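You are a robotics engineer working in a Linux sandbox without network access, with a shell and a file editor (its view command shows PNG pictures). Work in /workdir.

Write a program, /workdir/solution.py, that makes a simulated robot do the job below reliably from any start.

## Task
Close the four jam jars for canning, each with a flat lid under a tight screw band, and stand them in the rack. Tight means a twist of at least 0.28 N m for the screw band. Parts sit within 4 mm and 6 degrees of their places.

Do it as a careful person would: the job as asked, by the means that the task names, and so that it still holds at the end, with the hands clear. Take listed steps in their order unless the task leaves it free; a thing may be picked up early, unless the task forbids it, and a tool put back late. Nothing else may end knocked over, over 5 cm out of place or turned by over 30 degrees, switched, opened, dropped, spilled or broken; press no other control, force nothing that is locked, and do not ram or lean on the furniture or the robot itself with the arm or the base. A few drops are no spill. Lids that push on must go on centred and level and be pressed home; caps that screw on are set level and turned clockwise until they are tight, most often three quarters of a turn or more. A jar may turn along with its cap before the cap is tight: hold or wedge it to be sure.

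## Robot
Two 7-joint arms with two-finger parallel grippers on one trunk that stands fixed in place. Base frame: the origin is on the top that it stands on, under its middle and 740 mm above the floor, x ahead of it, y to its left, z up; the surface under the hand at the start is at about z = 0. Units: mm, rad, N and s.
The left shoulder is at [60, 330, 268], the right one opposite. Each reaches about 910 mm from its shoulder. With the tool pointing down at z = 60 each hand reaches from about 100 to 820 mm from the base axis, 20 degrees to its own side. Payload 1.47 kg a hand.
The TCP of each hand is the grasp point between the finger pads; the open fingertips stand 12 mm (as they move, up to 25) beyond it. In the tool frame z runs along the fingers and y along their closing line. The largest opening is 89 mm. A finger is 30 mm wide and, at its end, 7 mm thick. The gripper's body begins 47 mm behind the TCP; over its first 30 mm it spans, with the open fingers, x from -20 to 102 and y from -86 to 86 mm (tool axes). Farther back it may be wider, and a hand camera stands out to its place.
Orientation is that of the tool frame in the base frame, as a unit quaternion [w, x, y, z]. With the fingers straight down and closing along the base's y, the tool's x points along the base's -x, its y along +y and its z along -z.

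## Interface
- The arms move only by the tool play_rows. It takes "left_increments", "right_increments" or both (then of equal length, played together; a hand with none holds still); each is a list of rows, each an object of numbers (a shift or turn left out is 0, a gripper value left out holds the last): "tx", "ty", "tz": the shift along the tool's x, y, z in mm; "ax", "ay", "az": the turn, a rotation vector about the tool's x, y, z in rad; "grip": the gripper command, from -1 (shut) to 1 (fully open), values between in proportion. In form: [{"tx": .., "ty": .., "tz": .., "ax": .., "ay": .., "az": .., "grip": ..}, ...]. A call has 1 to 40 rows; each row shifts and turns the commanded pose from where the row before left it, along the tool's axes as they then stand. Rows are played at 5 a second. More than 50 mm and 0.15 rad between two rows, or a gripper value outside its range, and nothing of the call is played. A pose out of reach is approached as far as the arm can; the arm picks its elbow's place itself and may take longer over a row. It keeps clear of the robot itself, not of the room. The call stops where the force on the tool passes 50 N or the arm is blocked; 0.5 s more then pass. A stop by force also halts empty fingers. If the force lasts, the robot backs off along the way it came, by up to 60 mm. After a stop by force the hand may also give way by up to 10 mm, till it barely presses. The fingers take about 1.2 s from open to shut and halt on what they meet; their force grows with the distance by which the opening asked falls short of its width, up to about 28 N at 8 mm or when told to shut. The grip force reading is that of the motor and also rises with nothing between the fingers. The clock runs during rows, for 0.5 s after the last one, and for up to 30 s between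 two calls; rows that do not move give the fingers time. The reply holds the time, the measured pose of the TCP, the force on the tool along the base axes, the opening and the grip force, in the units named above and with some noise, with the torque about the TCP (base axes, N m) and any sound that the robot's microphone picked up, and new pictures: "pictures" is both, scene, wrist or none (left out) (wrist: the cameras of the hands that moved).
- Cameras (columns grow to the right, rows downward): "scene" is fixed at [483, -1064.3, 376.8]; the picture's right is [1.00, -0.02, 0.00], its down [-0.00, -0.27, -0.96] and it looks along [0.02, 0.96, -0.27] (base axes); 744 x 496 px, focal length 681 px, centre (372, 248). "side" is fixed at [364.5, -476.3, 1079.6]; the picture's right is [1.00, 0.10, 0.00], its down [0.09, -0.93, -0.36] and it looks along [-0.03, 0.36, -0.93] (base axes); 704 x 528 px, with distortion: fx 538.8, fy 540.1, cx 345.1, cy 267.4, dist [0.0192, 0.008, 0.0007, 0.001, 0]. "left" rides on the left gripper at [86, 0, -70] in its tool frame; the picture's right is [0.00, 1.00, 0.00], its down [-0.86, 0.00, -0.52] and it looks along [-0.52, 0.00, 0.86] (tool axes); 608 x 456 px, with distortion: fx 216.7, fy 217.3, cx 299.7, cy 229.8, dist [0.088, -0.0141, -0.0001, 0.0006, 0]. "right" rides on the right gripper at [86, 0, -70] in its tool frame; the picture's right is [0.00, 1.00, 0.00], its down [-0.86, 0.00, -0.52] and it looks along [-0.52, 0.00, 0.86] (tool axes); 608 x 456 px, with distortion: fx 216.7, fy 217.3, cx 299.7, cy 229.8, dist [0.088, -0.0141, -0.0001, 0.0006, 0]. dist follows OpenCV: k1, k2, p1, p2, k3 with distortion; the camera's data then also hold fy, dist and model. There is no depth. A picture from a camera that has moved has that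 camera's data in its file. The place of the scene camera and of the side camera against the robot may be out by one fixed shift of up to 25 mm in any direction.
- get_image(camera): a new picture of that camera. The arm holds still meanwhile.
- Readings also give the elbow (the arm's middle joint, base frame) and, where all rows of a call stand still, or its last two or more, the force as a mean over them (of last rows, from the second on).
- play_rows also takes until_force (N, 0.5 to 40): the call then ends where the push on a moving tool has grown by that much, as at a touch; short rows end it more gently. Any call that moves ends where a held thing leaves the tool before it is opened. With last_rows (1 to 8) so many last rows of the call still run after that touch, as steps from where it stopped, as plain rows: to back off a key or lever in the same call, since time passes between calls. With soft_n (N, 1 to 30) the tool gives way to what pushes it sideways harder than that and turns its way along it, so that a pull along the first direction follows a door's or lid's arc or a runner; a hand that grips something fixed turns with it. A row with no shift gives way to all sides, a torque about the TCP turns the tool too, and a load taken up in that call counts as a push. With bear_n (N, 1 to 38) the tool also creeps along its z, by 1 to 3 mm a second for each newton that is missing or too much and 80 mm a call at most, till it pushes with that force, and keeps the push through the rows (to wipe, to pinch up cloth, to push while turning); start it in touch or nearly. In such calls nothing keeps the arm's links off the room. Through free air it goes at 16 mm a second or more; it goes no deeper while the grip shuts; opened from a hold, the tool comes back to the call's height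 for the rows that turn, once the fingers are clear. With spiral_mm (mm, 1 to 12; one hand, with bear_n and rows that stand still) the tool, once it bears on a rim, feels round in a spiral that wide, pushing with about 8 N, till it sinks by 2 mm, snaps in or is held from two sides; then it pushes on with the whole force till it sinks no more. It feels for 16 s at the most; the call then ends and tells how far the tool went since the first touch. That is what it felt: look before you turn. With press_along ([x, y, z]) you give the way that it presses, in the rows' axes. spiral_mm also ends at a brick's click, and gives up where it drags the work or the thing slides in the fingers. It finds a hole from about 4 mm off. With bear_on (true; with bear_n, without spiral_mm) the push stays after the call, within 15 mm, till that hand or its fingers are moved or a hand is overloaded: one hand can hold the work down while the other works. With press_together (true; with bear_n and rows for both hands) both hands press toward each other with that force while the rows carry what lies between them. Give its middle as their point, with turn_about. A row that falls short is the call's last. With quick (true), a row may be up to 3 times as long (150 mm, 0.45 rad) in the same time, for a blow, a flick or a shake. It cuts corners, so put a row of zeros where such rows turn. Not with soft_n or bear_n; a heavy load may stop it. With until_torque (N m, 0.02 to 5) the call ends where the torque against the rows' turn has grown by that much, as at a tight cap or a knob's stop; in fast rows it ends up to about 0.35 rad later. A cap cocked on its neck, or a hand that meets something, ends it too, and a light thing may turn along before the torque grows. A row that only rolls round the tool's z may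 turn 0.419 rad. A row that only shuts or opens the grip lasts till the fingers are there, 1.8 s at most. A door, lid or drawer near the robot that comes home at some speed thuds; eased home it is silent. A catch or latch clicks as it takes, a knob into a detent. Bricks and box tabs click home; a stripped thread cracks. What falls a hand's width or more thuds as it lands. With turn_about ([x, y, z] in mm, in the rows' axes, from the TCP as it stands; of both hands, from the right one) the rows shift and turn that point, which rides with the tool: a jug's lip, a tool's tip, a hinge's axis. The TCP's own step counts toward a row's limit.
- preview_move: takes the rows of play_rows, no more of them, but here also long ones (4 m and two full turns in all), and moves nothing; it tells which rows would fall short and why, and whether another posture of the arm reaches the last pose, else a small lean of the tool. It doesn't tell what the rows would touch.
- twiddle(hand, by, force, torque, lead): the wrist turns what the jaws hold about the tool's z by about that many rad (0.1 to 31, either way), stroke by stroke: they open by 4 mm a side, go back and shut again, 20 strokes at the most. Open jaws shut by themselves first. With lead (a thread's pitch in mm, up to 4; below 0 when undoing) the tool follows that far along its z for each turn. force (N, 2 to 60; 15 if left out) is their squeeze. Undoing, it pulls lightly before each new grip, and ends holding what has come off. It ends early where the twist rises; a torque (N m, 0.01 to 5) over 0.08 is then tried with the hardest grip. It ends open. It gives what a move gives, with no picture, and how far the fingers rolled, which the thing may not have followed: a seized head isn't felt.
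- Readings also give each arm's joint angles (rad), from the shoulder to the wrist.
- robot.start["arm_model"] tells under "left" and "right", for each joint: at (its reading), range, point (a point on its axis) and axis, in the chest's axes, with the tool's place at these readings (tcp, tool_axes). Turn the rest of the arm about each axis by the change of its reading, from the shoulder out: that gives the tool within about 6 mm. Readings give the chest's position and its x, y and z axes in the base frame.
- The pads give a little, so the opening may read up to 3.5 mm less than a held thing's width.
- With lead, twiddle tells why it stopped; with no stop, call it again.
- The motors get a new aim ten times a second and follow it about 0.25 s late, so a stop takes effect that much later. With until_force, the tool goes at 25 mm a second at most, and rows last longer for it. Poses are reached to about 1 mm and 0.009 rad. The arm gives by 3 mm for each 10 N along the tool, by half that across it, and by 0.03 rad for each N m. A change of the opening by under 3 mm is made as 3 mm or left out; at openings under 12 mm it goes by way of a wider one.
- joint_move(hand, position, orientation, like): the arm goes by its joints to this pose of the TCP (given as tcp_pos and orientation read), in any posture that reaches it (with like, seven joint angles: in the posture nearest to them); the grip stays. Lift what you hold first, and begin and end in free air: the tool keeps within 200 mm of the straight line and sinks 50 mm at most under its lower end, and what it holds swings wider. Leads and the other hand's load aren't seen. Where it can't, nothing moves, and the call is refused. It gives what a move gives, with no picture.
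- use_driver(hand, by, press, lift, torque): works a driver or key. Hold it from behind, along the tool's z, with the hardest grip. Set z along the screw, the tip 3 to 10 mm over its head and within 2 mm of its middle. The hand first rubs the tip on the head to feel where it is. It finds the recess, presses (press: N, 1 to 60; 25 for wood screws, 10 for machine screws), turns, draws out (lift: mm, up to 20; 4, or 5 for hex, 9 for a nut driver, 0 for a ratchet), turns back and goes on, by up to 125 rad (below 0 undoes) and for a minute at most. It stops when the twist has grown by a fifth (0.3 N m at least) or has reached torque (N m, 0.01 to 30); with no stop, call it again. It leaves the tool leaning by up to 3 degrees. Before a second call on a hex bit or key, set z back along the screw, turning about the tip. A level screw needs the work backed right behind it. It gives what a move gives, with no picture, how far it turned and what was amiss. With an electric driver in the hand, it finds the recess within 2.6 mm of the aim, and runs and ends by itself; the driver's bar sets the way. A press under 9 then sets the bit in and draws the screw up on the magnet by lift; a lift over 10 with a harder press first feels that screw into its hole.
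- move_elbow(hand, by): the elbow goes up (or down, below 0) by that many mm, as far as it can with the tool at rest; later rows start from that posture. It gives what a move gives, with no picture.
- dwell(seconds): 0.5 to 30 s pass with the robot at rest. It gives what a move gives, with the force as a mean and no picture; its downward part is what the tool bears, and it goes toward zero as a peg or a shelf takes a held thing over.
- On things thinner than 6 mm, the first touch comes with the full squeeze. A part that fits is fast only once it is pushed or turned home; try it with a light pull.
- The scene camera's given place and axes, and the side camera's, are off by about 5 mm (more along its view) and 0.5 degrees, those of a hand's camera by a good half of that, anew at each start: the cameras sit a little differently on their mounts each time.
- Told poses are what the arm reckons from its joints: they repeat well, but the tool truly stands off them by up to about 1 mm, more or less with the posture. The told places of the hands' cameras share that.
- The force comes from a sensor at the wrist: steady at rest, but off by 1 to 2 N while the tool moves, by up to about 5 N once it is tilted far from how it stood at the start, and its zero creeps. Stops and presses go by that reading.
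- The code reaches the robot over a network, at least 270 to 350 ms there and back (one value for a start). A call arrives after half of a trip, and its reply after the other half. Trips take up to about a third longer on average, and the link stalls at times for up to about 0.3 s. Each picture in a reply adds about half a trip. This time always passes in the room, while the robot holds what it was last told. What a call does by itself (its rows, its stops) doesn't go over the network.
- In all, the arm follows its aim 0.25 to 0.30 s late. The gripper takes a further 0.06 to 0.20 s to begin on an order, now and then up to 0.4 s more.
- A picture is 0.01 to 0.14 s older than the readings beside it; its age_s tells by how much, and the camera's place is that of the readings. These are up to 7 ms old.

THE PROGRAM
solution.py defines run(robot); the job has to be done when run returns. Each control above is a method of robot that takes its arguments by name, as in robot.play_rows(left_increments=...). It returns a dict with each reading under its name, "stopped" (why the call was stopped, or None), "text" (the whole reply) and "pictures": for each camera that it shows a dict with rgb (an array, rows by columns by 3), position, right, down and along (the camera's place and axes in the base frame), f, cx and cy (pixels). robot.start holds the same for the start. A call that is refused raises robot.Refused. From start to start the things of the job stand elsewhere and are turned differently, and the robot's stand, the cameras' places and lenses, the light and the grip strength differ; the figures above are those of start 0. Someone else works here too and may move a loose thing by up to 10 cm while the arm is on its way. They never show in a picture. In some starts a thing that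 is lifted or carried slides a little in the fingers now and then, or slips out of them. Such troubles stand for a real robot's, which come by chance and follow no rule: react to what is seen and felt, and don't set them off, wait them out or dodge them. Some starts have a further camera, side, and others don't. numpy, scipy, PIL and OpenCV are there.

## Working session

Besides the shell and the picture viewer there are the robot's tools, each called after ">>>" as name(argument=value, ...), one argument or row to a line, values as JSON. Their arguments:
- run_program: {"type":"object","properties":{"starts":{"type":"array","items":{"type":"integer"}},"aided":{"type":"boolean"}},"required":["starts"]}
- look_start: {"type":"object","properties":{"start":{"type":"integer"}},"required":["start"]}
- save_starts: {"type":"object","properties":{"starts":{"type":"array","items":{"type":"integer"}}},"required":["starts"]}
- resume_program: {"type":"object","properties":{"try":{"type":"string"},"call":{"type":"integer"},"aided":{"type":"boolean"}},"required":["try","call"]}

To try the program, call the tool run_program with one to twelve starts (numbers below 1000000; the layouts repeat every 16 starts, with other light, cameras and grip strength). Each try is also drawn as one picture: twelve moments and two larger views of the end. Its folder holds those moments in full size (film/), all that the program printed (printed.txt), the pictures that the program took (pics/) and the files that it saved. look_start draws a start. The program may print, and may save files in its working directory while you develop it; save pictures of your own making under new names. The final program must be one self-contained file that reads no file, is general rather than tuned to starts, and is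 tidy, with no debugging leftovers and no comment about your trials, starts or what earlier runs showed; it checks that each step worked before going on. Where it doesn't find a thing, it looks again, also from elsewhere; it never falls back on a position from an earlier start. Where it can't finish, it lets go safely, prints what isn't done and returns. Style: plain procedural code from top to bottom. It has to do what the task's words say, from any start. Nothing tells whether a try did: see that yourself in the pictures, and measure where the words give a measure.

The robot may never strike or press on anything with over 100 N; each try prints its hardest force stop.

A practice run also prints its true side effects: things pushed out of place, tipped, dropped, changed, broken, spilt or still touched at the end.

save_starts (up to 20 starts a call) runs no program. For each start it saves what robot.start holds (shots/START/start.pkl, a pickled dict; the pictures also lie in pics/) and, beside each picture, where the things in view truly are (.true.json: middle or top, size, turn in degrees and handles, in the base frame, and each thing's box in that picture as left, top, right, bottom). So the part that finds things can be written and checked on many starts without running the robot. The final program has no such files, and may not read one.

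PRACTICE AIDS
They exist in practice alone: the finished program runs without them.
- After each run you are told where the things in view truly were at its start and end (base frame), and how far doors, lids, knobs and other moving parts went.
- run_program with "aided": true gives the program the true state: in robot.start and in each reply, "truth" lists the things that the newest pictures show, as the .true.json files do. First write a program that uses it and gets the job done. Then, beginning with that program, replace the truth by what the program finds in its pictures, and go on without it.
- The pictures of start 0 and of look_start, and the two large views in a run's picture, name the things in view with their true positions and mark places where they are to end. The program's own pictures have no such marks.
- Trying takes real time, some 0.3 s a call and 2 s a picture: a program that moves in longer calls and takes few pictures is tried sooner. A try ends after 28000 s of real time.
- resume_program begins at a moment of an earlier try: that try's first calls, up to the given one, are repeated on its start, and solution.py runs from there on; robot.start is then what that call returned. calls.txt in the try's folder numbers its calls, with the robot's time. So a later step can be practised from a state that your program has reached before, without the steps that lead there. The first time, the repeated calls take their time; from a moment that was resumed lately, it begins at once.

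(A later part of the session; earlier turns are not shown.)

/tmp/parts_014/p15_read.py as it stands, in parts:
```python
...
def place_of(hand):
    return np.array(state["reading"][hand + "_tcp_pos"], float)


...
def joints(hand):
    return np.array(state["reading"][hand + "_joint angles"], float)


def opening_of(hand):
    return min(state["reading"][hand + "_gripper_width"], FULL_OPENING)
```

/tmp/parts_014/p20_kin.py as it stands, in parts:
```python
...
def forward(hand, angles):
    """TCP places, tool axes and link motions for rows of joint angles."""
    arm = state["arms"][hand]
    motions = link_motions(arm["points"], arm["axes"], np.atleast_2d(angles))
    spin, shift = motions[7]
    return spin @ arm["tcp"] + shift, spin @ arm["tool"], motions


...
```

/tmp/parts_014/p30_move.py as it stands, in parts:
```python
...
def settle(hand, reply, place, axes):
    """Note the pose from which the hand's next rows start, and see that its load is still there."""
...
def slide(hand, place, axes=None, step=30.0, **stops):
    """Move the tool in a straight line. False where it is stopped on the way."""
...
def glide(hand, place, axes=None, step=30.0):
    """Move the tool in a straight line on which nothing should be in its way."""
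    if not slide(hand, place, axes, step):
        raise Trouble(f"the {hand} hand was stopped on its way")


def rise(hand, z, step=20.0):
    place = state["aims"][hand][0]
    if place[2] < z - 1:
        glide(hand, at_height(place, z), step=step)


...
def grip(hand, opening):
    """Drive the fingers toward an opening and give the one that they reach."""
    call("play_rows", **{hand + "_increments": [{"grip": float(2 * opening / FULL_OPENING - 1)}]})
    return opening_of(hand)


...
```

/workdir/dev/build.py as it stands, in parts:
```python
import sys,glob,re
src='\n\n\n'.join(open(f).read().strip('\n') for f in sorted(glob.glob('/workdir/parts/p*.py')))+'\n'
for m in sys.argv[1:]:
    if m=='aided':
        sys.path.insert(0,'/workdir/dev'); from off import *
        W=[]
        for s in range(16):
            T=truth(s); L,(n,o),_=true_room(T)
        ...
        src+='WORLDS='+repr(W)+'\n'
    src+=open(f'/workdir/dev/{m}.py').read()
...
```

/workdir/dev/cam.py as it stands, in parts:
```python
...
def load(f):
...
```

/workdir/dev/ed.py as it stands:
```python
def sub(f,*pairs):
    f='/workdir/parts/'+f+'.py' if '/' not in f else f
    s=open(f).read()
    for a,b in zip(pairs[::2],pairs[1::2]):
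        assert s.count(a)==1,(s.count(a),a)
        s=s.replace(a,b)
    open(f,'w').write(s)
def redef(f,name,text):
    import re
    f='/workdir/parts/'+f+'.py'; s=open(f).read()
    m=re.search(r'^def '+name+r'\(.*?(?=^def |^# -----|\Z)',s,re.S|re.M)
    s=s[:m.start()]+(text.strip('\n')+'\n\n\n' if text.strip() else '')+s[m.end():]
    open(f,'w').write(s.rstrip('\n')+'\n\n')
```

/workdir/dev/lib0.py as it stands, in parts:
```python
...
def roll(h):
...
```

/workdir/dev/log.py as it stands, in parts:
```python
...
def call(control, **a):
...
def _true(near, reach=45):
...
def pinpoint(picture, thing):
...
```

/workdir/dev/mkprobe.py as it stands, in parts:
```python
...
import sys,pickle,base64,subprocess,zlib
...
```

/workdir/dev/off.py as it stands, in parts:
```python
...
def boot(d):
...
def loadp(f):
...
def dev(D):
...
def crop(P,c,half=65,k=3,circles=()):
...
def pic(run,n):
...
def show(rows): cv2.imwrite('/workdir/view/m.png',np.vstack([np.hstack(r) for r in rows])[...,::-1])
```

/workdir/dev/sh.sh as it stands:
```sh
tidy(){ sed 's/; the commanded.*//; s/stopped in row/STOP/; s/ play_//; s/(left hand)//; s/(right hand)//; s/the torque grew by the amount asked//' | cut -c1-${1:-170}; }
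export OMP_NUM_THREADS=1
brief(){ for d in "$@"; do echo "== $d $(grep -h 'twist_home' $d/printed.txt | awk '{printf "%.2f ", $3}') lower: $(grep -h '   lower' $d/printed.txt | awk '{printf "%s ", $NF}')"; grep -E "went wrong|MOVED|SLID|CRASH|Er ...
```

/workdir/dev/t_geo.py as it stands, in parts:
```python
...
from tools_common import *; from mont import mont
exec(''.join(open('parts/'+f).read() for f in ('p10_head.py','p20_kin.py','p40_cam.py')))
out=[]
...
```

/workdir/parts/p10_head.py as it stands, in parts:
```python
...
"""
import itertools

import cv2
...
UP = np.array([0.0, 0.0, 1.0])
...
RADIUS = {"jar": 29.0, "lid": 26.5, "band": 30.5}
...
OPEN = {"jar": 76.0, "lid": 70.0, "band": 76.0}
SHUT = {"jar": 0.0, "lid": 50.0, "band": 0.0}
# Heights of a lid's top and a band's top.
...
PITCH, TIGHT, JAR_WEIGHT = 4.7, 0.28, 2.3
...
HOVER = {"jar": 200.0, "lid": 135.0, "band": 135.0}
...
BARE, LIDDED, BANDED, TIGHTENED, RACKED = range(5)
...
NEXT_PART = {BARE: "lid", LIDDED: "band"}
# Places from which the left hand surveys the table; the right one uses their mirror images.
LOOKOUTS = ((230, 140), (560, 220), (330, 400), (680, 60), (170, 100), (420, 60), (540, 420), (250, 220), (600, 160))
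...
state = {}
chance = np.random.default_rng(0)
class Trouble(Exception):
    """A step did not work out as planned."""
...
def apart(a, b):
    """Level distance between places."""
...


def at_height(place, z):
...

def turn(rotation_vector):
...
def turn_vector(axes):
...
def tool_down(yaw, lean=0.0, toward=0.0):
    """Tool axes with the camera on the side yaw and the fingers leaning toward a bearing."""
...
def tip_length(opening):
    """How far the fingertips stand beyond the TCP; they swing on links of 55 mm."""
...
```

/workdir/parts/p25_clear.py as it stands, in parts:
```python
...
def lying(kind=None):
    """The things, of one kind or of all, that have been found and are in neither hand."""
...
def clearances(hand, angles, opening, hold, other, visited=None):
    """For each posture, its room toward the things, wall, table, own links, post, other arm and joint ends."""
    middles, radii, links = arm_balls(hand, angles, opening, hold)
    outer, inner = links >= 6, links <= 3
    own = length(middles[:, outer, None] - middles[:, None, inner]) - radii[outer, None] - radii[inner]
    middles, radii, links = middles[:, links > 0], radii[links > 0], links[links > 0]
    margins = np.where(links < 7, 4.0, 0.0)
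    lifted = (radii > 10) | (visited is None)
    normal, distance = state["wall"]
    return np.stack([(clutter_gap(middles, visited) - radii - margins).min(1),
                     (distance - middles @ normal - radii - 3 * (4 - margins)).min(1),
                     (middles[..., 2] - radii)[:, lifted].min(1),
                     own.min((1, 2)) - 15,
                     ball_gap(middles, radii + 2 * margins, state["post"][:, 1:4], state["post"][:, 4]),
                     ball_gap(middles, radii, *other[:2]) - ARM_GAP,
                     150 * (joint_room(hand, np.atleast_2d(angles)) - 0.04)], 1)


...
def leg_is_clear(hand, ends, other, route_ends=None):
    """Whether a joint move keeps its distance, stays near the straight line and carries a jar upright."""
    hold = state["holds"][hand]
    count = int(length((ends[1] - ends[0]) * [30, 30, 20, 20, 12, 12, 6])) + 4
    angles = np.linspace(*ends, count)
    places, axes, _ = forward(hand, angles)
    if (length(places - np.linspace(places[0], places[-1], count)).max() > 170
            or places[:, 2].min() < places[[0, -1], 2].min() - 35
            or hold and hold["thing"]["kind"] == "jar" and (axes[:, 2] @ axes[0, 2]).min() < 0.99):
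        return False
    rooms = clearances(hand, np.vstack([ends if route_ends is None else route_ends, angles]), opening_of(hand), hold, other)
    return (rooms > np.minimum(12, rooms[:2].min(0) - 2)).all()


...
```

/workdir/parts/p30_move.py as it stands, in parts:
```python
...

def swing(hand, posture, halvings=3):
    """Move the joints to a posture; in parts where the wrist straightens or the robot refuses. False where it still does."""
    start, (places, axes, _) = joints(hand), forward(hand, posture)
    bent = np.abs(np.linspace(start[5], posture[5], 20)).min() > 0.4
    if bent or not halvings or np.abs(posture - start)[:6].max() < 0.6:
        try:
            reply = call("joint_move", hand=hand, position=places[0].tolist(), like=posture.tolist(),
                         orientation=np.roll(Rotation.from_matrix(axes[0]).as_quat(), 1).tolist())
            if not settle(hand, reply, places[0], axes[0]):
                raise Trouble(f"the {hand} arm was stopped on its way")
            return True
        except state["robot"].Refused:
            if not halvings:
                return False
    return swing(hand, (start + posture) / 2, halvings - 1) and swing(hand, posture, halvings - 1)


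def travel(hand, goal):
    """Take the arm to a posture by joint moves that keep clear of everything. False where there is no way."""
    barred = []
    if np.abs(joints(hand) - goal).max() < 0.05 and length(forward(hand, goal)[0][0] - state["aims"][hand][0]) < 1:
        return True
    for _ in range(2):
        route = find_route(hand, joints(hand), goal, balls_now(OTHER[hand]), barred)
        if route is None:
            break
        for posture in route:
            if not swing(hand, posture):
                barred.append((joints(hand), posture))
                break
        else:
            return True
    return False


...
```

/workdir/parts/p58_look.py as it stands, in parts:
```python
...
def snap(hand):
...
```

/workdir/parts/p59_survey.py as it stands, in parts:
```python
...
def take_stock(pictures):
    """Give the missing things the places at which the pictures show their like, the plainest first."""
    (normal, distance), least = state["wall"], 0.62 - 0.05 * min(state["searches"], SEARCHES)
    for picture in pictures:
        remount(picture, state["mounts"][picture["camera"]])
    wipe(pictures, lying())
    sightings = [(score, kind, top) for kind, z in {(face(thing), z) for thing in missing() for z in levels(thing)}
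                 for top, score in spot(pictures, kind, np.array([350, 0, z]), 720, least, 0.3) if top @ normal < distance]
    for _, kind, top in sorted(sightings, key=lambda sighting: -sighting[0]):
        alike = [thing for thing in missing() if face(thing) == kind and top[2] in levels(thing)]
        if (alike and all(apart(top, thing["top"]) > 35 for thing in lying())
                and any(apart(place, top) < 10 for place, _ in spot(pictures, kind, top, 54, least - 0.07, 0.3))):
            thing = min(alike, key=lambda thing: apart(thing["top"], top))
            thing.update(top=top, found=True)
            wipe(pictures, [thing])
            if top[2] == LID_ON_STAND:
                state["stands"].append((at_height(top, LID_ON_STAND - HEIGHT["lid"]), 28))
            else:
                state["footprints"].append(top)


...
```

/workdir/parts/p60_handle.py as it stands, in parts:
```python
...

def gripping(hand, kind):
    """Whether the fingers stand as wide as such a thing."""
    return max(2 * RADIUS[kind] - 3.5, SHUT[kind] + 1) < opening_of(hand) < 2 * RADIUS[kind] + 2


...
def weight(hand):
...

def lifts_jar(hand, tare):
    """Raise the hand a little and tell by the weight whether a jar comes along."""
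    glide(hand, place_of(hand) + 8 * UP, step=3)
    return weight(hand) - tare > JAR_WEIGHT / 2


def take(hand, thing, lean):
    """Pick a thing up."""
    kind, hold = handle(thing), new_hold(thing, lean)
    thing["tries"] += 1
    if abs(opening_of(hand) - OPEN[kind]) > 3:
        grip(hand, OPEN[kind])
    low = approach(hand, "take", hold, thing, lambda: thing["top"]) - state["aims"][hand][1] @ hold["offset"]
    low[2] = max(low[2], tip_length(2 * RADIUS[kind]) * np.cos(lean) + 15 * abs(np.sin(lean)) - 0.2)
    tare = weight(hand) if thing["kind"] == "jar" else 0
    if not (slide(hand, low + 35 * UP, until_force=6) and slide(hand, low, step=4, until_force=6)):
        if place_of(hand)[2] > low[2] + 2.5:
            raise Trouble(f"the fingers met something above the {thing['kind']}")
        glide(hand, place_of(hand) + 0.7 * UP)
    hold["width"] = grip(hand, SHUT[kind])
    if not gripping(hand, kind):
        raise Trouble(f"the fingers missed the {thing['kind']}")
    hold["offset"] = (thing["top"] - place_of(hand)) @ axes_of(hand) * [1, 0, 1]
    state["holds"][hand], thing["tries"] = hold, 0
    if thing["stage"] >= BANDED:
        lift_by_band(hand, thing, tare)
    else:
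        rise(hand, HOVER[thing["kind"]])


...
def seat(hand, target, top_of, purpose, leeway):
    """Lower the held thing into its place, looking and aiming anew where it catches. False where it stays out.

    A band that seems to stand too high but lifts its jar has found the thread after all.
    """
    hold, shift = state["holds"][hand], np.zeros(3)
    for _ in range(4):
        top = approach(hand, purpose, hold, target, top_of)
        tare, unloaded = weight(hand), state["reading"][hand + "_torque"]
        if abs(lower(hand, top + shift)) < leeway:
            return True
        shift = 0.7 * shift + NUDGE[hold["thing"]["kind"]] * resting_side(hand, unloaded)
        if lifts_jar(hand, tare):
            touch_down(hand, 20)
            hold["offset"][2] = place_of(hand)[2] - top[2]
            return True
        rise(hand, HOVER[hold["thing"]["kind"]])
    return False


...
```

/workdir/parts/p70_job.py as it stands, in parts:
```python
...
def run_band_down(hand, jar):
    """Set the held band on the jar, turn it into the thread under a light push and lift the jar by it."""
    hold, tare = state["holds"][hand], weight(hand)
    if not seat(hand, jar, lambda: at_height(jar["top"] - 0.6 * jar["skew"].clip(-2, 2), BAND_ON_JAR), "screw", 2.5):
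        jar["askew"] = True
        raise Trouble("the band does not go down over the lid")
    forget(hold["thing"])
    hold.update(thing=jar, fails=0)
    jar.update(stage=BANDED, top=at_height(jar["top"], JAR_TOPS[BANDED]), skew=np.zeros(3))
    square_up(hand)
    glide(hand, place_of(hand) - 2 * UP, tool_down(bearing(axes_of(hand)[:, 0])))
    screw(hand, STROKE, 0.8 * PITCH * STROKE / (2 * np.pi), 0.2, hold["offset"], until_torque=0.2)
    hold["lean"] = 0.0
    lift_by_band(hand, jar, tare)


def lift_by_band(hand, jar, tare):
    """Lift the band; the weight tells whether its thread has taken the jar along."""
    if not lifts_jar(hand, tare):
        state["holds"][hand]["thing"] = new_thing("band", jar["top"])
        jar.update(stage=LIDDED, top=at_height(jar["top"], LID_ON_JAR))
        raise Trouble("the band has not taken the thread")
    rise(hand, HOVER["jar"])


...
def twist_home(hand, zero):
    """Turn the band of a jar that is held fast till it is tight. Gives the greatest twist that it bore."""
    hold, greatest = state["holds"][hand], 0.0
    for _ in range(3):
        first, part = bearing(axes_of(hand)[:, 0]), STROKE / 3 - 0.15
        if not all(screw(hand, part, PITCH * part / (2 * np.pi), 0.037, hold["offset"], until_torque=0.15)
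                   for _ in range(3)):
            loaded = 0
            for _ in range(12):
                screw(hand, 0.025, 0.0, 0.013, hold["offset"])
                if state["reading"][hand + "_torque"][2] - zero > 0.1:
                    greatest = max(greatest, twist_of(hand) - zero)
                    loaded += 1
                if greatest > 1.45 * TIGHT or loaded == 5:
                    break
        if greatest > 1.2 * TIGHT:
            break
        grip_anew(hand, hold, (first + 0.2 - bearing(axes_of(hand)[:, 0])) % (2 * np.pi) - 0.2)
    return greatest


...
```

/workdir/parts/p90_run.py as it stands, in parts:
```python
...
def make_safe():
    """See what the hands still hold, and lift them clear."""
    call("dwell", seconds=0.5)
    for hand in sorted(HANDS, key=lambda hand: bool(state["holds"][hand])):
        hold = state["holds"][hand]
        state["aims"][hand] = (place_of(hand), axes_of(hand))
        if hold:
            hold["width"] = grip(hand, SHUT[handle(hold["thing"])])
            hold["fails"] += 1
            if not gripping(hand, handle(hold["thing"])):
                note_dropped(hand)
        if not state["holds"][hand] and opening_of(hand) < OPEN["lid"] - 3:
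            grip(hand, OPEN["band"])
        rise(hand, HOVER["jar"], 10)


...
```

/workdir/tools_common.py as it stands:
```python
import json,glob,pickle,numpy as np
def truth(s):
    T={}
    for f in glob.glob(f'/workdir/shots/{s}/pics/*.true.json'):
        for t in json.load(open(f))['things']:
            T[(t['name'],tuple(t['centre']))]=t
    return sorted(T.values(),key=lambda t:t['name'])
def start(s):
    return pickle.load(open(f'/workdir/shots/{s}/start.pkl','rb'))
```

```bash
cd /workdir/dev; cat > _a.py <<'E'
import glob,re
seen=set()
for f in sorted(glob.glob('/workdir/runs/01[345]*/printed.txt')):
    L=open(f).read().split('\n')
    for i,l in enumerate(L):
        if 'REFUSED' in l:
            h=l.split()[2]
            def g(rng):
                for j in rng:
                    m=re.match(r'\s+\[\d+\] '+h+r' .*p=(\[.*?\]) yaw=(\S+)',L[j])
                    if m: return [round(x) for x in eval(m.group(1))],int(m.group(2))
            key=l.split('moved')[-1]
            if key[:12] in seen: continue
            seen.add(key[:12])
            print(f[23:26],h,g(range(i,0,-1)),'mid',g(range(i,len(L))),key)
E
python _a.py | head -50
```

```text
64/ r ([188, -221, 135], -113) mid ([204, -184, 141], -43)  [ 306. -124.  135.] [0.53, -0.16, -0.02, 2.49, 0.33, 1.1, -2.48]
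64/ r ([188, -221, 135], -113) mid ([204, -184, 141], -43)  [ 228. -155.  143.] [0.51, -0.42, 0.18, 2.67, 0.21, 1.2, 0.1]
67/ r ([130, -651, 188], -70) mid ([222, -671, 216], -33)  [ 316. -649.  239.] [-0.4, -0.55, -0.22, 2.82, 1.38, -0.22, -1.95]
67/ r ([141, -213, 134], -85) mid ([121, -133, 118], -32)  [296.   5. 135.] [0.8, -0.18, 0.01, 2.64, 1.04, 0.57, -1.83]
67/ r ([141, -213, 134], -85) mid ([121, -133, 118], -32)  [141. -56. 124.] [0.82, -0.4, 0.24, 2.74, 0.52, 0.99, 0.41]
67/ l ([290, 330, 420], 0) mid ([334, 195, 306], -57)  [240.   4. 204.] [1.69, 0.43, -0.1, 1.98, -0.81, 1.9, -0.55]
67/ l ([268, 1, 216], -137) mid ([290, 330, 420], 0)  [254.   2. 210.] [1.64, 0.42, -0.08, 1.97, -0.85, 1.89, -0.57]
70/ r ([111, 94, 259], -116) mid ([190, 127, 350], -177)  [275. 106. 427.] [1.13, -0.55, 0.01, 2.45, -1.66, 0.35, -0.31]
70/ r ([143, -224, 136], -74) mid ([189, 0, 145], 35)  [396. 167. 185.] [0.08, 0.61, 0.88, 1.71, 0.18, 0.93, -1.53]
81/ l ([-564, 109, 783], -91) mid ([-447, 38, 871], -74)  [-291.   15.  958.] [1.95, -0.12, 0.32, 1.03, 0.9, 0.51, 0.25]
81/ l ([-447, 38, 871], -74) mid ([-418, 73, 920], -68)  [-378.   20.  913.] [1.92, -0.02, 0.54, 1.06, 0.97, 0.44, 0.24]
81/ l ([-447, 38, 871], -74) mid ([-418, 73, 920], -68)  [-414.   27.  891.] [1.9, 0.03, 0.65, 1.07, 1.0, 0.4, 0.23]
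81/ l ([-447, 38, 871], -74) mid ([-418, 73, 920], -68)  [-205.  -61.  981.] [1.86, -0.07, 0.35, 1.01, 1.37, 0.14, 0.0]
81/ l ([-447, 38, 871], -74) mid ([-418, 73, 920], -68)  [-338.  -29.  929.] [1.88, 0.01, 0.56, 1.05, 1.2, 0.25, 0.11]
81/ l ([-447, 38, 871], -74) mid ([-418, 73, 920], -68)  [-396.   -0.  900.] [1.88, 0.04, 0.66, 1.06, 1.12, 0.31, 0.17]
81/ l ([-447, 38, 871], -74) mid ([-418, 73, 920], -68)  [-422.   17.  885.] [1.89, 0.06, 0.71, 1.07, 1.07, 0.34, 0.19]
81/ l ([-378, 124, 977], -61) mid ([-342, 50, 971], -51)  [-163. -133.  944.] [1.6, -0.03, 0.4, 1.03, -0.1, 0.32, 1.29]
81/ l ([-378, 124, 977], -61) mid ([-342, 50, 971], -51)  [-294.  -19.  963.] [1.74, -0.05, 0.59, 1.03, 0.15, 0.27, 1.13]
87/ l ([290, 330, 420], 0) mid ([412, 213, 315], -59)  [344. -90. 204.] [1.65, 0.47, -0.21, 1.96, -1.2, 1.55, -0.72]
87/ l ([372, -93, 216], -158) mid ([318, 221, 400], -45)  [358. -92. 210.] [1.6, 0.46, -0.2, 1.95, -1.22, 1.54, -0.74]
87/ r ([146, -242, 135], -94) mid ([169, -160, 128], -35)  [391.  43. 135.] [-0.15, 0.31, 0.83, 2.15, 0.52, 0.81, -1.88]
87/ r ([146, -242, 135], -94) mid ([169, -160, 128], -35)  [212. -77. 118.] [0.3, -0.19, 0.63, 2.52, 0.26, 1.13, 0.39]
88/ l ([99, 446, 470], 80) mid ([269, 427, 368], 109)  [318. 221. 240.] [0.4, -0.69, 0.0, 2.6, 0.0, 1.23, 2.81]
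90/ r ([290, -331, 420], 0) mid ([405, -224, 335], 53)  [344.  90. 204.] [1.18, 0.48, 0.33, 1.95, -1.35, 1.74, -0.67]
90/ r ([372, 92, 216], 157) mid ([318, -221, 400], 23)  [358.  91. 210.] [1.15, 0.48, 0.33, 1.94, -1.36, 1.72, -0.69]
90/ r ([371, 93, 215], 158) mid ([317, -221, 400], 23)  [357.  92. 210.] [1.16, 0.48, 0.33, 1.94, -1.37, 1.72, -0.69]
94/ r ([489, -277, 339], -110) mid ([419, -350, 282], -116)  [ 336. -424.  238.] [-0.51, -1.26, 0.85, 3.03, -0.09, 0.76, 1.96]
3/p l ([335, 24, 380], 0) mid ([294, -40, 226], 27)  [ 312. -105.  135.] [1.58, 0.26, -0.56, 2.05, 0.17, 0.88, 2.13]
6/p l ([484, 407, 135], 65) mid ([436, 193, 142], -24)  [414.   8. 280.] [0.07, 0.32, 0.13, 2.06, 1.32, 1.75, -2.39]
6/p l ([301, -134, 135], 21) mid ([316, -33, 142], -50)  [414.   7. 280.] [0.07, 0.32, 0.13, 2.06, 1.32, 1.75, -2.39]
```

```bash
cd /workdir; . dev/sh.sh; n=$(grep -n -m1 "REFUSED" runs/014_start81/printed.txt | cut -d: -f1); sed -n "$((n-16)),$((n+75))p" runs/014_start81/printed.txt | grep -v REFUSED | sed 's/ F=.*w=/ w=/' | tidy 100; python - <<'E'
import glob,re
for f in sorted(glob.glob('/workdir/runs/01[134]*/printed.txt')):
    P=[eval(x) for x in re.findall(r' joint t=\S+ p=(\[.*?\])',open(f).read())]
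    w=[p for p in P if p[2]>620 or p[0]<-150]
    if w: print(f,len(w))
E
```

```text
  [323] l joint t=663.8 p=[263.8, -121.8, 172.0] yaw=-18 w=75.9  {'QERR': [-0.19, 0.0, 0.19, -0.01, 
  [324] l joint t=665.3 p=[318.5, -7.9, 177.3] yaw=3 w=75.9  
  [325] l joint t=667.1 p=[189.6, 88.9, 159.3] yaw=17 w=75.9  
  [326] l joint t=669.0 p=[-8.1, 205.9, 135.0] yaw=8 w=75.9  
  [328] picture p047 left
   pin band [ -2.5 206.2  14.5] by [-1.5 -0.8  0. ] []
  [329] l x3 force6 t=673.7 p=[-8.6, 204.8, 62.6] yaw=8 w=75.9  
  [330] l x9 force6 t=676.4 p=[-8.9, 205.2, 27.7] yaw=8 w=75.9  
  [331] l grip-1.00 t=678.6 p=[-8.9, 205.4, 27.9] yaw=8 w=60.5  
  [332] l x6 t=680.7 p=[-8.4, 204.8, 135.2] yaw=8 w=60.5  
SET_ASIDE left (real 1508)
  [333] l joint t=684.6 p=[-307.7, 127.0, 220.4] yaw=11 w=60.5  
  [334] l joint t=686.0 p=[-443.7, 51.1, 326.7] yaw=-12 w=60.5  
  [335] l joint t=687.4 p=[-536.6, 23.7, 486.8] yaw=-49 w=60.5  
  [336] l joint t=688.9 p=[-572.4, 46.8, 654.9] yaw=-77 w=60.5  
  [337] l joint t=690.3 p=[-563.5, 109.1, 783.3] yaw=-91 w=60.5  {'QERR': [-0.07, 0.02, 0.11, 0.0, -
  [339] l joint t=691.9 p=[-447.0, 37.5, 870.9] yaw=-74 w=60.5  {'QERR': [-0.13, 0.01, 0.14, 0.0, -0
  [347] l joint t=696.8 p=[-418.0, 73.0, 920.5] yaw=-68 w=60.5  
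  [348] l joint t=698.3 p=[-377.8, 123.7, 977.0] yaw=-61 w=60.5  {'QERR': [-0.2, -0.0, 0.18, -0.01, 
  [351] l joint t=700.1 p=[-341.8, 50.0, 970.8] yaw=-51 w=60.5  
  [353] l joint t=703.1 p=[-81.6, -159.6, 958.4] yaw=-28 w=60.5  {'QERR': [-0.22, 0.0, 0.23, -0.01, 
  [354] l joint t=704.6 p=[121.0, -295.1, 790.0] yaw=4 w=60.5  {'QERR': [-0.09, 0.0, 0.11, 0.0, -0.0
  [355] l joint t=706.1 p=[356.2, -283.4, 598.6] yaw=57 w=60.5  
  [356] l joint t=708.8 p=[392.9, -154.1, 135.6] yaw=60 w=60.5  
  [358] picture p048 left
   hold [-2.  -0.2 14.9] by [ 0.3 -0.2  0.2] lean 0.600 []
  [359] l x4 t=712.0 p=[417.1, -111.1, 136.5] yaw=60 w=60.5  
  [360] l x20 force4 t=716.9 p=[417.0, -111.3, 36.4] yaw=60 w=60.5  
  [361] l x13 force3.5 t=719.4 p=[416.9, -111.7, 28.5] yaw=60 w=60.5 STOP 9 : F
   lower [ 420.  -105.    14.5] -> 0.6
  [362] l grip0.71 t=721.0 p=[416.9, -111.7, 28.5] yaw=60 w=75.6  
  [363] l x6 t=723.0 p=[417.1, -111.2, 134.0] yaw=60 w=75.6  
TAKE right band[ 420.  -105.7   14.5] 0.0 (real 1583)
  [364] l joint t=726.6 p=[460.2, 330.2, 399.7] yaw=64 w=75.6  
  [365] l joint t=728.9 p=[289.3, 353.0, 419.9] yaw=6 w=75.6  
  [366] r joint t=731.4 p=[419.7, -105.1, 134.3] yaw=32 w=75.9  
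  [368] picture p049 right
   pin band [ 419.7 -106.    14.5] by [-0.4 -0.3  0. ] []
  [369] r x3 force6 t=736.3 p=[419.7, -106.2, 57.6] yaw=32 w=75.9  
  [370] r x9 force6 t=739.0 p=[420.0, -106.1, 22.7] yaw=32 w=75.9  
  [371] r grip-1.00 t=741.2 p=[420.0, -106.1, 23.0] yaw=32 w=59.7  
  [372] r x6 t=743.3 p=[418.8, -106.1, 135.7] yaw=32 w=59.7  
RUN_BAND_DOWN right jar[ 226.9 -135.    78.3] (real 1610)
  [373] r dwell t=744.8 p=[418.9, -106.1, 135.4] yaw=32 w=59.7  
  [374] r joint t=748.2 p=[273.6, -150.9, 134.8] yaw=160 w=59.7  
  [376] picture p050 right
   hold [-0.7  0.4  8.2] by [-0.5  0.4 -0.3] lean 0.004 []
   pin jar [ 225.6 -136.    78.3] by [-1.3 -1.   0. ] []
  [377] r dwell t=750.5 p=[273.9, -150.9, 135.0] yaw=160 w=59.7  
  [378] r x4 t=752.2 p=[223.9, -135.7, 135.1] yaw=160 w=59.7  
  [379] r x7 force4 t=754.5 p=[224.4, -135.5, 102.9] yaw=160 w=59.7  
  [380] r x13 force3.5 t=757.0 p=[224.2, -135.2, 94.3] yaw=160 w=59.7 STOP 8 : F
   lower [ 225.3 -135.2   85.5] -> 0.6
  [381] r x1 t=758.1 p=[224.3, -135.0, 94.3] yaw=160 w=59.7  
  [382] r x24 torque0.2 t=764.1 p=[225.4, -135.4, 90.8] yaw=-115 w=59.7  
  [383] r x4 t=765.8 p=[225.2, -135.9, 98.4] yaw=-115 w=59.7  
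  [384] r dwell t=767.1 p=[225.3, -135.7, 98.3] yaw=-115 w=59.7  
  [385] r x6 t=769.2 p=[225.7, -136.4, 200.2] yaw=-115 w=59.7  
TIGHTEN right (real 1676)
  [386] l grip1.00 t=770.7 p=[289.7, 353.0, 420.0] yaw=6 w=88.3  
  [387] r joint t=777.4 p=[545.9, -442.9, 248.1] yaw=119 w=59.7  
  [388] l joint t=780.3 p=[525.2, 8.5, 203.8] yaw=57 w=88.3  
  [390] r joint t=783.4 p=[479.7, -60.6, 248.6] yaw=164 w=59.7  {'QERR': [-0.12, 0.0, 0.12, -0.01, -
  [392] picture p051 right
   hold [-0.8  0.1  8.5] by [-0.  -0.3  0.4] lean 0.003 []
  [393] r x1 t=786.1 p=[479.6, -60.6, 248.9] yaw=164 w=59.7  
  [394] r dwell t=787.4 p=[479.6, -60.7, 248.9] yaw=164 w=59.7  
  [395] r dwell t=788.7 p=[479.6, -60.7, 248.9] yaw=164 w=59.7  
  [396] l x16 force6 t=792.8 p=[484.5, -54.3, 191.0] yaw=57 w=88.3  
  [397] l grip-1.00 t=795.2 p=[484.5, -53.5, 191.0] yaw=57 w=57.2  
TWIST_HOME right 0.01 (real 1755)
  [398] r x40 torque0.15 t=804.1 p=[479.7, -60.6, 248.3] yaw=81 w=59.7  
  [399] r x40 torque0.15 t=811.1 p=[479.8, -60.6, 247.8] yaw=20 w=59.7 STOP 31 : 
  [400] r x2 t=812.4 p=[479.4, -60.7, 247.6] yaw=20 w=59.7  
  [401] r dwell t=813.7 p=[479.4, -60.7, 247.7] yaw=20 w=59.7  
  [402] r dwell t=815.0 p=[479.3, -60.7, 247.7] yaw=20 w=59.7  
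  [403] r x2 t=816.5 p=[479.3, -60.7, 247.8] yaw=18 w=59.7  
  [404] r dwell t=817.7 p=[479.3, -60.5, 247.9] yaw=18 w=59.1  
  [405] r dwell t=819.1 p=[479.3, -60.6, 247.9] yaw=18 w=59.1  
   -> twist_home 0.61
  [406] l grip1.00 t=820.8 p=[484.0, -54.2, 191.9] yaw=55 w=88.3  
/workdir/runs/011_start54/printed.txt 6
/workdir/runs/011_start59/printed.txt 4
/workdir/runs/011_start62/printed.txt 2
/workdir/runs/013_start67/printed.txt 7
/workdir/runs/013_start70/printed.txt 8
/workdir/runs/013_start77/printed.txt 3
/workdir/runs/014_start81/printed.txt 11
/workdir/runs/014_start88/printed.txt 3
/workdir/runs/014_start92/printed.txt 9
/workdir/runs/014_start94/printed.txt 4
```

```bash
cd /workdir; python - <<'E'
import glob,re
for f in sorted(glob.glob('/workdir/runs/01[134]*/printed.txt')):
    ctx=''; last=None; take=''; out={}
    for l in open(f):
        if re.match(r'(TAKE|SET_ASIDE|PUT_LID|RUN_BAND|TIGHTEN|STOW|SURVEY|CHECK|CALIB)',l): ctx=l.strip()
        if l.startswith('TAKE'): take=l.split('(')[0]
        m=re.search(r'\] (.) joint t=\S+ p=(\[.*?\]).* w=(\S+)',l)
        if m:
            p=eval(m.group(2))
            if p[2]>620 or p[0]<-150: out.setdefault((take,ctx,m.group(1),float(m.group(3))<62),[]).append([round(x) for x in p])
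    for k,v in out.items(): print(f[23:25],int(f[23:25])%16,k[0],k[1].split()[0],k[2],'LOADED'*k[3],len(v),'xmin',min(p[0] for p in v),'zmax',max(p[2] for p in v))
E
cat dev/fake.py
```

```text
54 6 TAKE right jar[ -88. -204.   76.] 0.2  SURVEY r  4 xmin -182 zmax 380
54 6 TAKE right lid[  44. -102.   25.] -0.2  TAKE r  2 xmin -294 zmax 422
59 11 TAKE left band[  5.  156.   14.5] 0.2  TAKE l  4 xmin 32 zmax 1024
62 14 TAKE left band[ 330.5 -120.5   14.5] 0.0  STOW r  2 xmin -143 zmax 934
67 3 TAKE right lid[ 149. -498.    5.] 0.2  TAKE r  4 xmin 262 zmax 924
67 3 TAKE left lid[116. -42.  25.] 0.0  TAKE r  2 xmin 376 zmax 690
67 3 TAKE right lid[ 147.9 -500.     5. ] 0.2  TAKE r  1 xmin 510 zmax 655
70 6 TAKE right jar[ -94.7 -195.8   76. ] 0.2  TAKE r  5 xmin -297 zmax 664
70 6 TAKE left band[482.  408.   14.5] 0.0  TIGHTEN r  1 xmin 303 zmax 676
70 6 TAKE left band[593.  144.   14.5] 0.0  TIGHTEN r  2 xmin 114 zmax 659
77 13 TAKE right band[  23.  -123.    14.5] -0.2  TAKE r  3 xmin -9 zmax 1038
81 1 TAKE left band[ -1.  207.   14.5] 0.6  SET_ASIDE l LOADED 11 xmin -572 zmax 977
88 8 TAKE right band[284.5  60.1  14.5] 0.0  TIGHTEN l  3 xmin 104 zmax 630
92 12 TAKE left band[ 293.  -180.    14.5] 0.0  TIGHTEN r  1 xmin 250 zmax 625
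92 12 TAKE left band[420.5 120.   14.5] 0.0  TIGHTEN r  8 xmin -42 zmax 993
94 14 TAKE left band[314.  321.   14.5] 0.0  STOW r  4 xmin 69 zmax 959
"""kinematic dry run of the planner with perfect knowledge"""
import off; from off import *
class Fake:
    class Refused(Exception): pass
    def __init__(s,d): s.r={k:v for k,v in d.items() if k!='pictures'}; s.r['stopped']=None; s.n=0; s.tw=0; s.minroom=99; s.log=[]
    def set(s,h,q):
        p,R,_=forward(h,q); s.r=dict(s.r); s.r[h+'_joint angles']=np.ravel(q); s.r[h+'_tcp_pos']=p[0]; s.r[h+'_orientation']=np.roll(Rotation.from_matrix(R[0]).as_quat(),1)
    def joint_move(s,hand,like,**k): s.set(hand,np.array(like)); s.r['stopped']=None; s.n+=1; return s.r
    def preview_move(s,**k): return {'text':'ok'}
    def dwell(s,**k):
        for h in HANDS:
            H=state['holds'][h]; s.r[h+'_mean force']=[0,0,-2.3 if H and H['thing']['kind']=='jar' else 0]; s.r[h+'_torque']=[0,0,s.tw]
        return s.r
    def play_rows(s,until_force=None,until_torque=None,**k):
        h='left' if 'left_increments' in k else 'right'; rows=k[h+'_increments']; s.r['stopped']=None
        if 'grip' in rows[0]:
            w=(rows[0]['grip']+1)*44.5
            s.r[h+'_gripper_width']=w if w>60 else 53.2 if w>1 else 59.; s.tw=0
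            return s.r
        p,R=state['aims'][h]; q=joints(h)
        if until_force==3.5: rows=rows[:7]; s.r['stopped']='force'
        if until_torque==0.15: s.tw=.45; s.r['stopped']='torque'
        for r in rows:
            p=p+R@[r['tx'],r['ty'],r['tz']]; R=R@turn([r['ax'],r['ay'],r['az']]); q,ok=solve(h,p[None],R[None],q)
        s.set(h,q[0]); s.r[h+'_torque']=[0,0,s.tw]; return s.r
off.look=lambda hand,target:True
off.pinpoint=lambda *a:True
off.snap=lambda h:None
LOG=[]
def spy(name,f):
    g=getattr(off,name)
    def w(*a):
        LOG.append(f(*a)); return g(*a)
    setattr(off,name,w)
xy=lambda t:'%d,%d'%tuple(t['top'][:2])
spy('take',lambda h,t,l:f"{h[0].upper()}:{t['kind']}({xy(t)}){'@%.1f'%l if l else ''}")
spy('put_lid',lambda h,j:f'>({xy(j)})'); spy('run_band_down',lambda h,j:'>screw'); spy('tighten',lambda h:'>T'); spy('stow',lambda h,r:'>rack\n   '); spy('set_aside',lambda h:'>ASIDE')
def dry(s,edit=None,quiet=False):
    true_world(s); n,o=state['wall']; state['wall']=(n,o+10)
    if edit: edit()
    state['rests']={h:find_rest(h) for h in HANDS}
    F=Fake(start(s)); state.update(robot=F,aims={},jar=None,busy=None,footprints=np.array([t['top'] for t in lying()]))
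    for h in HANDS: F.set(h,state['rests'][h])
    state['reading']=F.r; LOG.clear(); t=time.time(); err=''
    try:
        for k in range(45):
            held=[h for h in HANDS if state['holds'][h]]
            if held: off.use_load(held[0])
            elif all(j['stage']==RACKED for j in lying('jar')): break
            else: off.take_next()
        else: err='LOOP'
    except Trouble as e: err='TROUBLE '+str(e)
    if err or not quiet: print(s,err,f'{time.time()-t:.0f}s moves {F.n}\n   ',' '.join(LOG),flush=True)
    return err
if __name__=='__main__':
    for s in map(int,sys.argv[1:]): dry(s)
```

```bash
cd /workdir/dev; . ./sh.sh; grep -E "^  \[(5[6-9]|6[0-9])\]" ../runs/015_start0/printed.txt | sed 's/ F=.*w=/ w=/' | tidy 150; cat > _a.py <<'E'
from off import *
import re
# weight margins
d=[]
for f in sorted(glob.glob('/workdir/runs/01[0134]*/printed.txt')):
    L=open(f).read().split('\n')
    for i,l in enumerate(L):
        if 'torque0.2' in l:
            F=lambda s:eval(re.search(r'F=(\[.*?\])',s).group(1))[2]
            a=[s for s in L[max(i-12,0):i] if ' dwell ' in s and ', 13' in s]; b=[s for s in L[i:i+3] if ' dwell ' in s]
            if a and b: d.append(F(a[-1])-F(b[0]))
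d=np.array(d); print(len(d),d.mean(),d.std(),np.sort(d)[:6],d.max())
P=pic('015_start0',18)
E=np.array([1.86,-0.24,-0.72,-0.49,-4.43,-2.44,-2.45]); R=tool_down(np.pi/2,np.pi/2,-np.pi/2)
for roll in(-1,1):
  A=R@turn(roll*np.pi/2*UP)
  if A[0,0]<.5: continue
  def res(q):
    p,a,_=forward('left',np.array([q,q+E])); return np.r_[((p-[300,110,610])/300).ravel(),turn_vector(a@A.T).ravel()]
  best=min((least_squares(res,np.array([0,0,0,2,1.5,1.5,0])+chance.normal(0,.6,7)) for _ in range(30)),key=lambda r:r.cost)
  print(best.cost,best.x,best.x+E)
print(state['arms']['left']['range'])
E
python _a.py
```

```text
  [56] r joint t=103.6 p=[410.1, 93.3, 430.2] yaw=0 w=52.4  
  [57] r joint t=104.9 p=[409.9, -17.1, 379.8] yaw=135 w=52.4  
  [59] l joint t=106.9 p=[99.0, 446.1, 469.9] yaw=80 w=70.0  
  [60] l joint t=113.0 p=[300.1, 110.1, 609.8] yaw=-0 w=70.0  {'QERR': [1.86, -0.24, -0.72, -0.49, -4.43, -2.44, -2.45]}
  [61] l joint t=114.7 p=[292.4, 95.6, 713.8] yaw=1 w=70.0  
  [62] l joint t=116.3 p=[353.1, 100.9, 760.8] yaw=-22 w=70.0  
  [63] l joint t=118.0 p=[447.6, 128.9, 722.2] yaw=-112 w=70.0  
  [64] l joint t=119.8 p=[513.3, 170.5, 596.0] yaw=-119 w=70.0  
  [65] l joint t=123.3 p=[410.1, 110.1, 380.2] yaw=0 w=70.0  
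  [67] l x18 force6 t=128.1 p=[409.7, 21.6, 380.0] yaw=0 w=70.0  
  [68] l grip0.12 t=129.5 p=[409.7, 21.8, 379.8] yaw=0 w=52.4  
  [69] r grip0.57 t=131.0 p=[410.0, -17.1, 379.6] yaw=-135 w=70.4  
116 2.3048275862068968 0.15556616708799337 [1.83 1.89 1.9  1.98 2.02 2.09] 2.9000000000000004
2.0348727804487747e-05 [-0.05 -0.79 -0.05  2.31  1.54  1.66  0.05] [ 1.81 -1.03 -0.77  1.82 -2.89 -0.78 -2.4 ]
[[-3.05  3.05]
 [-2.02  2.06]
 [-3.05  3.05]
 [-0.05  3.16]
 [-3.05  3.05]
 [-1.66  3.11]
 [-3.05  3.05]]
```

```bash
cd /workdir/dev; cp -r ../parts /tmp/parts_015; cat > _e.py <<'E'
from ed import *
sub('p10_head','import itertools\n','import contextlib\nimport itertools\n','"lid": 50.0, "band": 0.0}','"lid": 49.0, "band": 0.0}')
sub('p60_handle','''def gripping(hand, kind):
    """Whether the fingers stand as wide as such a thing."""
    return max(2 * RADIUS[kind] - 3.5, SHUT[kind] + 1) < opening_of(hand) < 2 * RADIUS[kind] + 2
''','''def gripping(hand, kind):
    """Whether the fingers stand as wide as such a thing."""
    return max(2 * RADIUS[kind] - 3.5, SHUT[kind] + 2) < opening_of(hand) < 2 * RADIUS[kind] + 2
''',
'def lifts_jar(hand, tare):','def lifts_jar(hand):',
'weight(hand) - tare > JAR_WEIGHT / 2','weight(hand) - state["holds"][hand]["tare"] > JAR_WEIGHT / 2',
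'''    tare = weight(hand) if thing["kind"] == "jar" else 0
''','''    if thing["stage"] >= BANDED:
        hold["tare"] = weight(hand)
''',
'lift_by_band(hand, thing, tare)','lift_by_band(hand, thing)',
'        tare, unloaded = weight','        hold["tare"], unloaded = weight',
'if lifts_jar(hand, tare):','if lifts_jar(hand):')
sub('p70_job','hold, tare = state["holds"][hand], weight(hand)','hold = state["holds"][hand]',
'    lift_by_band(hand, jar, tare)\n','    lift_by_band(hand, jar)\n','def lift_by_band(hand, jar, tare):','def lift_by_band(hand, jar):','lifts_jar(hand, tare)','lifts_jar(hand)')
sub('p90_run','        rise(hand, HOVER["jar"], 10)','        with contextlib.suppress(Trouble):\n            rise(hand, HOVER["jar"], 10)')
redef('p30_move','swing','''
def swing(hand, posture, halvings=3):
    """Move the joints to a posture, in parts where the wrist swings far or the robot refuses. False where that fails."""
    start, (places, axes, _) = joints(hand), forward(hand, posture)
    steady = np.abs(np.linspace(start[5], posture[5], 20)).min() > 0.4 and abs(posture[4] - start[4]) < 0.8
    if steady or not halvings or np.abs(posture - start)[:6].max() < 0.6:
        try:
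            reply = call("joint_move", hand=hand, position=places[0].tolist(), like=posture.tolist(),
                         orientation=np.roll(Rotation.from_matrix(axes[0]).as_quat(), 1).tolist())
            if not settle(hand, reply, places[0], axes[0]):
                raise Trouble(f"the {hand} arm was stopped on its way")
            return np.abs(joints(hand) - posture).max() < 1
        except state["robot"].Refused:
            if not halvings:
                return False
    return swing(hand, (start + posture) / 2, halvings - 1) and swing(hand, posture, halvings - 1)
''')
sub('p30_move','    for _ in range(2):\n        route','    for _ in range(3):\n        route')
sub('p25_clear','''    normal, distance = state["wall"]
    return np.stack''','''    normal, distance = state["wall"]
    unseen = (apart(middles, WORK_MIDDLE) - WORK_REACH).clip(0, 300)
    return np.stack''','(middles[..., 2] - radii)[:, lifted]','(middles[..., 2] - radii - unseen)[:, lifted]')
sub('p59_survey','np.array([350, 0, z]), 720, least, 0.3) if top @ normal < distance]','at_height(WORK_MIDDLE, z), WORK_REACH, least, 0.3)\n                 if top @ normal < distance]')
sub('p10_head','# Places from which the left hand','# The part of the table that is searched; beyond it the arms keep high.\nWORK_MIDDLE, WORK_REACH = np.array([350.0, 0.0, 0.0]), 720.0\n# Places from which the left hand')
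E
python _e.py
cat > /tmp/body.py <<'E'
def probe():
    hand = "left"; lid = min(lying("lid"), key=lambda t: apart(t["top"], place_of(hand)))
    for width, shut, tip in ((53, 49, 0.9), (53, 49, 1.5), (42.6, 38, 2.8), (42.6, 38, 3.4), (42.6, 38, 2.2), (42.6, 38, 1.5)):
        pinpoint(snap(hand), lid)
        print("TRY", width, shut, tip)
        low = at_height(lid["top"], tip_length(width) + tip)
        glide(hand, low + 20 * UP); slide(hand, low, step=4, until_force=6)
        grip(hand, shut); glide(hand, low + 25 * UP); snap(hand); print(_true(place_of(hand)))
        slide(hand, low, step=4, until_force=4); grip(hand, 70); rise(hand, 135)
E
python mkprobe.py 015_start6 p033 /tmp/body.py
```

```text
1917 lines
```

>>> resume_program(
  try="015_start6",
  call=174,
  aided=true,
)

```text
start 6: the program ran to its end; ended at 443 s after 54 calls; force stops 0; side effects: none; picture: runs/016_start6/film.png
truly, at the start (base frame, mm): canning rack middle [287.0, 60.0, 27.0], turned 154.0 degrees; strawberry jam jar middle [688.0, 380.0, 38.0], turned -164.0 degrees; flat lid middle [522.0, 242.0, 22.0], turned -135.0 degrees; strawberry jam jar middle [196.0, -115.0, 38.0], turned -2.0 degrees; flat lid middle [112.0, -168.0, 22.0], turned -135.0 degrees; strawberry jam jar middle [372.0, 257.0, 38.0], turned -102.0 degrees; flat lid middle [454.0, 310.0, 22.0], turned -135.0 degrees; strawberry jam jar middle [-95.0, -195.0, 38.0], turned -146.0 degrees; flat lid middle [44.0, -100.0, 22.0], turned -135.0 degrees; screw band middle [595.0, 144.0, 7.0], turned -54.0 degrees; screw band middle [236.0, -306.0, 7.0], turned 157.0 degrees; screw band middle [484.0, 407.0, 7.0], turned 69.0 degrees; screw band middle [145.0, -229.0, 7.0],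 turned -4.0 degrees; leaflet middle [548.0, -164.0, 133.0], turned -137.0 degrees
truly, at the end (base frame, mm): canning rack middle [287.0, 60.0, 27.0], turned 154.0 degrees; strawberry jam jar middle [688.0, 380.0, 38.0], turned -164.0 degrees; flat lid middle [483.0, 84.0, 2.0], turned -141.0 degrees; strawberry jam jar middle [196.0, -115.0, 38.0], turned -2.0 degrees; flat lid middle [112.0, -168.0, 22.0], turned -135.0 degrees; strawberry jam jar middle [372.0, 257.0, 38.0], turned -102.0 degrees; flat lid middle [454.0, 310.0, 22.0], turned -135.0 degrees; strawberry jam jar middle [435.0, 166.0, 38.0], turned 17.0 degrees; flat lid middle [44.0, -100.0, 22.0], turned -135.0 degrees; screw band middle [595.0, 144.0, 7.0], turned -54.0 degrees; screw band middle [236.0, -306.0, 7.0], turned 157.0 degrees; screw band middle [300.0, -134.0, 7.0], turned 111.0 degrees; screw band middle [145.0, -229.0, 7.0], turned -4.0 degrees; leaflet middle [548.0, -164.0, 133.0], turned -137.0 degrees
30] l play_ x6 force6 t=406.0 p=[485.0, 84.4, 29.2] yaw=-17 F=[0.4, 0.4, 0.2] Tz=0.01 w=69.4  
  [31] l play_ grip-0.15 t=407.7 p=[484.9, 84.5, 29.1] yaw=-17 F=[0.34, 0.2, 0.2] Tz=0.0 w=37.4  
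  [32] l play_ x1 t=408.7 p=[484.0, 84.8, 54.2] yaw=-17 F=[0.1, 0.2, 0.1] Tz=0.0 w=37.4  
  [33] picture p008 left
[('lid', [483.0, 85.0, 2.0], 180, -141.0)]
  [34] l play_ x7 force4 t=411.4 p=[484.6, 84.6, 28.9] yaw=-17 F=[0.0, 0.1, 0.6] Tz=0.01 w=37.4  
  [35] l play_ grip0.57 t=413.1 p=[484.6, 84.6, 28.8] yaw=-17 F=[0.35, 0.12, 0.48] Tz=0.0 w=69.4  
  [36] l play_ x6 t=415.1 p=[484.3, 84.3, 137.1] yaw=-17 F=[0.3, 0.2, 0.2] Tz=0.0 w=69.4  
  [37] picture p009 left
   pin lid UPTURNED [484.   84.7   5. ] by [-0.2  0.2  0. ] [('lid', [484.0, 85.0, 2.0], 180, -141.0)]
TRY 42.6 38 2.2
  [38] l play_ x3 t=417.2 p=[484.0, 84.3, 47.7] yaw=-17 F=[0.6, 0.3, 0.0] Tz=0.0 w=69.8  
  [39] l play_ x5 force6 t=419.0 p=[484.4, 84.5, 28.3] yaw=-17 F=[0.3, 0.3, -0.1] Tz=0.01 w=69.4  
  [40] l play_ grip-0.15 t=421.5 p=[484.2, 84.4, 28.7] yaw=-17 F=[0.36, 0.13, 0.98] Tz=-0.01 w=37.8  
  [41] l play_ x1 t=423.3 p=[484.5, 84.0, 53.3] yaw=-17 F=[0.1, 0.1, -0.2] Tz=0.0 w=37.4  
  [42] picture p010 left
[('lid', [483.0, 85.0, 2.0], 180, -141.0)]
  [43] l play_ x7 force4 t=426.0 p=[485.0, 84.6, 28.8] yaw=-17 F=[0.6, 0.0, 1.8] Tz=0.01 w=37.8  
  [44] l play_ grip0.57 t=427.6 p=[484.8, 84.6, 27.6] yaw=-17 F=[0.38, 0.28, 0.79] Tz=0.01 w=69.8  
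  [45] l play_ x6 t=429.7 p=[483.7, 85.1, 137.0] yaw=-17 F=[0.2, 0.3, 0.0] Tz=0.0 w=69.8  
  [46] picture p011 left
   pin lid UPTURNED [484.2  86.1   5. ] by [0.2 1.4 0. ] [('lid', [483.0, 86.0, 2.0], 180, -141.0)]
TRY 42.6 38 1.5
  [47] l play_ x3 t=431.8 p=[484.2, 85.4, 47.4] yaw=-17 F=[0.3, 0.0, 0.2] Tz=0.0 w=69.8  
  [48] l play_ x6 force6 t=433.8 p=[484.1, 85.8, 27.2] yaw=-17 F=[0.3, 0.2, 0.1] Tz=0.0 w=69.8  
  [49] l play_ grip-0.15 t=435.9 p=[485.2, 85.9, 29.1] yaw=-17 F=[-0.06, 0.18, 1.9] Tz=0.01 w=38.2 stopped in row 1 (left hand): the held thing left the tool; the commanded pose is now the measured one 
  [50] l play_ x1 t=436.9 p=[484.3, 86.6, 53.6] yaw=-17 F=[0.2, 0.3, -0.1] Tz=0.0 w=38.2  
  [51] picture p012 left
[('lid', [483.0, 84.0, 2.0], 180, -141.0)]
  [52] l play_ x7 force4 t=439.7 p=[485.2, 86.1, 29.4] yaw=-17 F=[0.2, 0.6, 1.1] Tz=0.01 w=38.2  
  [53] l play_ grip0.57 t=441.3 p=[485.1, 86.1, 29.3] yaw=-17 F=[0.29, 0.3, 0.67] Tz=0.0 w=70.6  
  [54] l play_ x6 t=443.3 p=[484.3, 86.1, 139.1] yaw=-17 F=[0.4, 0.4, -0.3] Tz=0.0 w=70.6
```

```bash
cd /workdir; . dev/sh.sh; head -36 runs/016_start6/printed.txt | grep -E "TRY|pin|grip[-0]0?.?\.?[01]|force6|^\[" | tidy 150; cd dev; cat > _a.py <<'E'
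from off import *
rows=[]
boot(pickle.load(open('/workdir/runs/015_start6/start.pkl','rb')))
for n in (2,4,6):
    D=loadp(f'/workdir/runs/016_start6/p{n:03d}.pkl'); state.update(D['state']); P=dev(D); rows.append(crop(P,np.array([484,82,8.]),80,3))
show([rows])
E
python _a.py
```

```text
   pin lid UPTURNED [480.9  75.7   5. ] by [-1.1  0.7  0. ] [('lid', [480.0, 76.0, 2.0], 180, -143.0)]
TRY 53 49 0.9
  [3] l x6 force6 t=363.1 p=[480.4, 74.8, 24.0] yaw=-17 F=[0.4, 0.4, 0.0] Tz=0.0 w=69.4  
  [4] l grip0.10 t=365.1 p=[480.8, 73.7, 25.2] yaw=-17 F=[0.05, -0.18, 2.23] Tz=-0.03 w=49.1  
[('lid', [481.0, 78.0, 2.0], 180, -141.0)]
   pin lid UPTURNED [482.   78.2   5. ] by [1.1 2.4 0. ] [('lid', [481.0, 78.0, 2.0], 180, -141.0)]
TRY 53 49 1.5
  [12] l x6 force6 t=377.2 p=[481.7, 78.2, 23.8] yaw=-17 F=[0.0, 0.1, 0.4] Tz=0.0 w=70.6  
  [13] l grip0.10 t=379.3 p=[482.0, 77.6, 25.3] yaw=-17 F=[-0.28, -0.2, 2.48] Tz=0.0 w=48.4  
[('lid', [482.0, 81.0, 2.0], 180, -141.0)]
   pin lid UPTURNED [483.2  80.9   5. ] by [1.2 2.8 0. ] [('lid', [482.0, 81.0, 2.0], 180, -141.0)]
TRY 42.6 38 2.8
  [21] l x6 force6 t=391.2 p=[483.1, 80.5, 26.6] yaw=-17 F=[0.2, 0.1, 0.0] Tz=0.0 w=69.4  
  [22] l grip-0.15 t=394.1 p=[483.4, 80.6, 29.1] yaw=-17 F=[-0.17, -0.01, 2.9] Tz=0.0 w=37.4 STOP 1 : the held thing left the tool
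[('lid', [483.0, 83.0, 2.0], 180, -141.0)]
```

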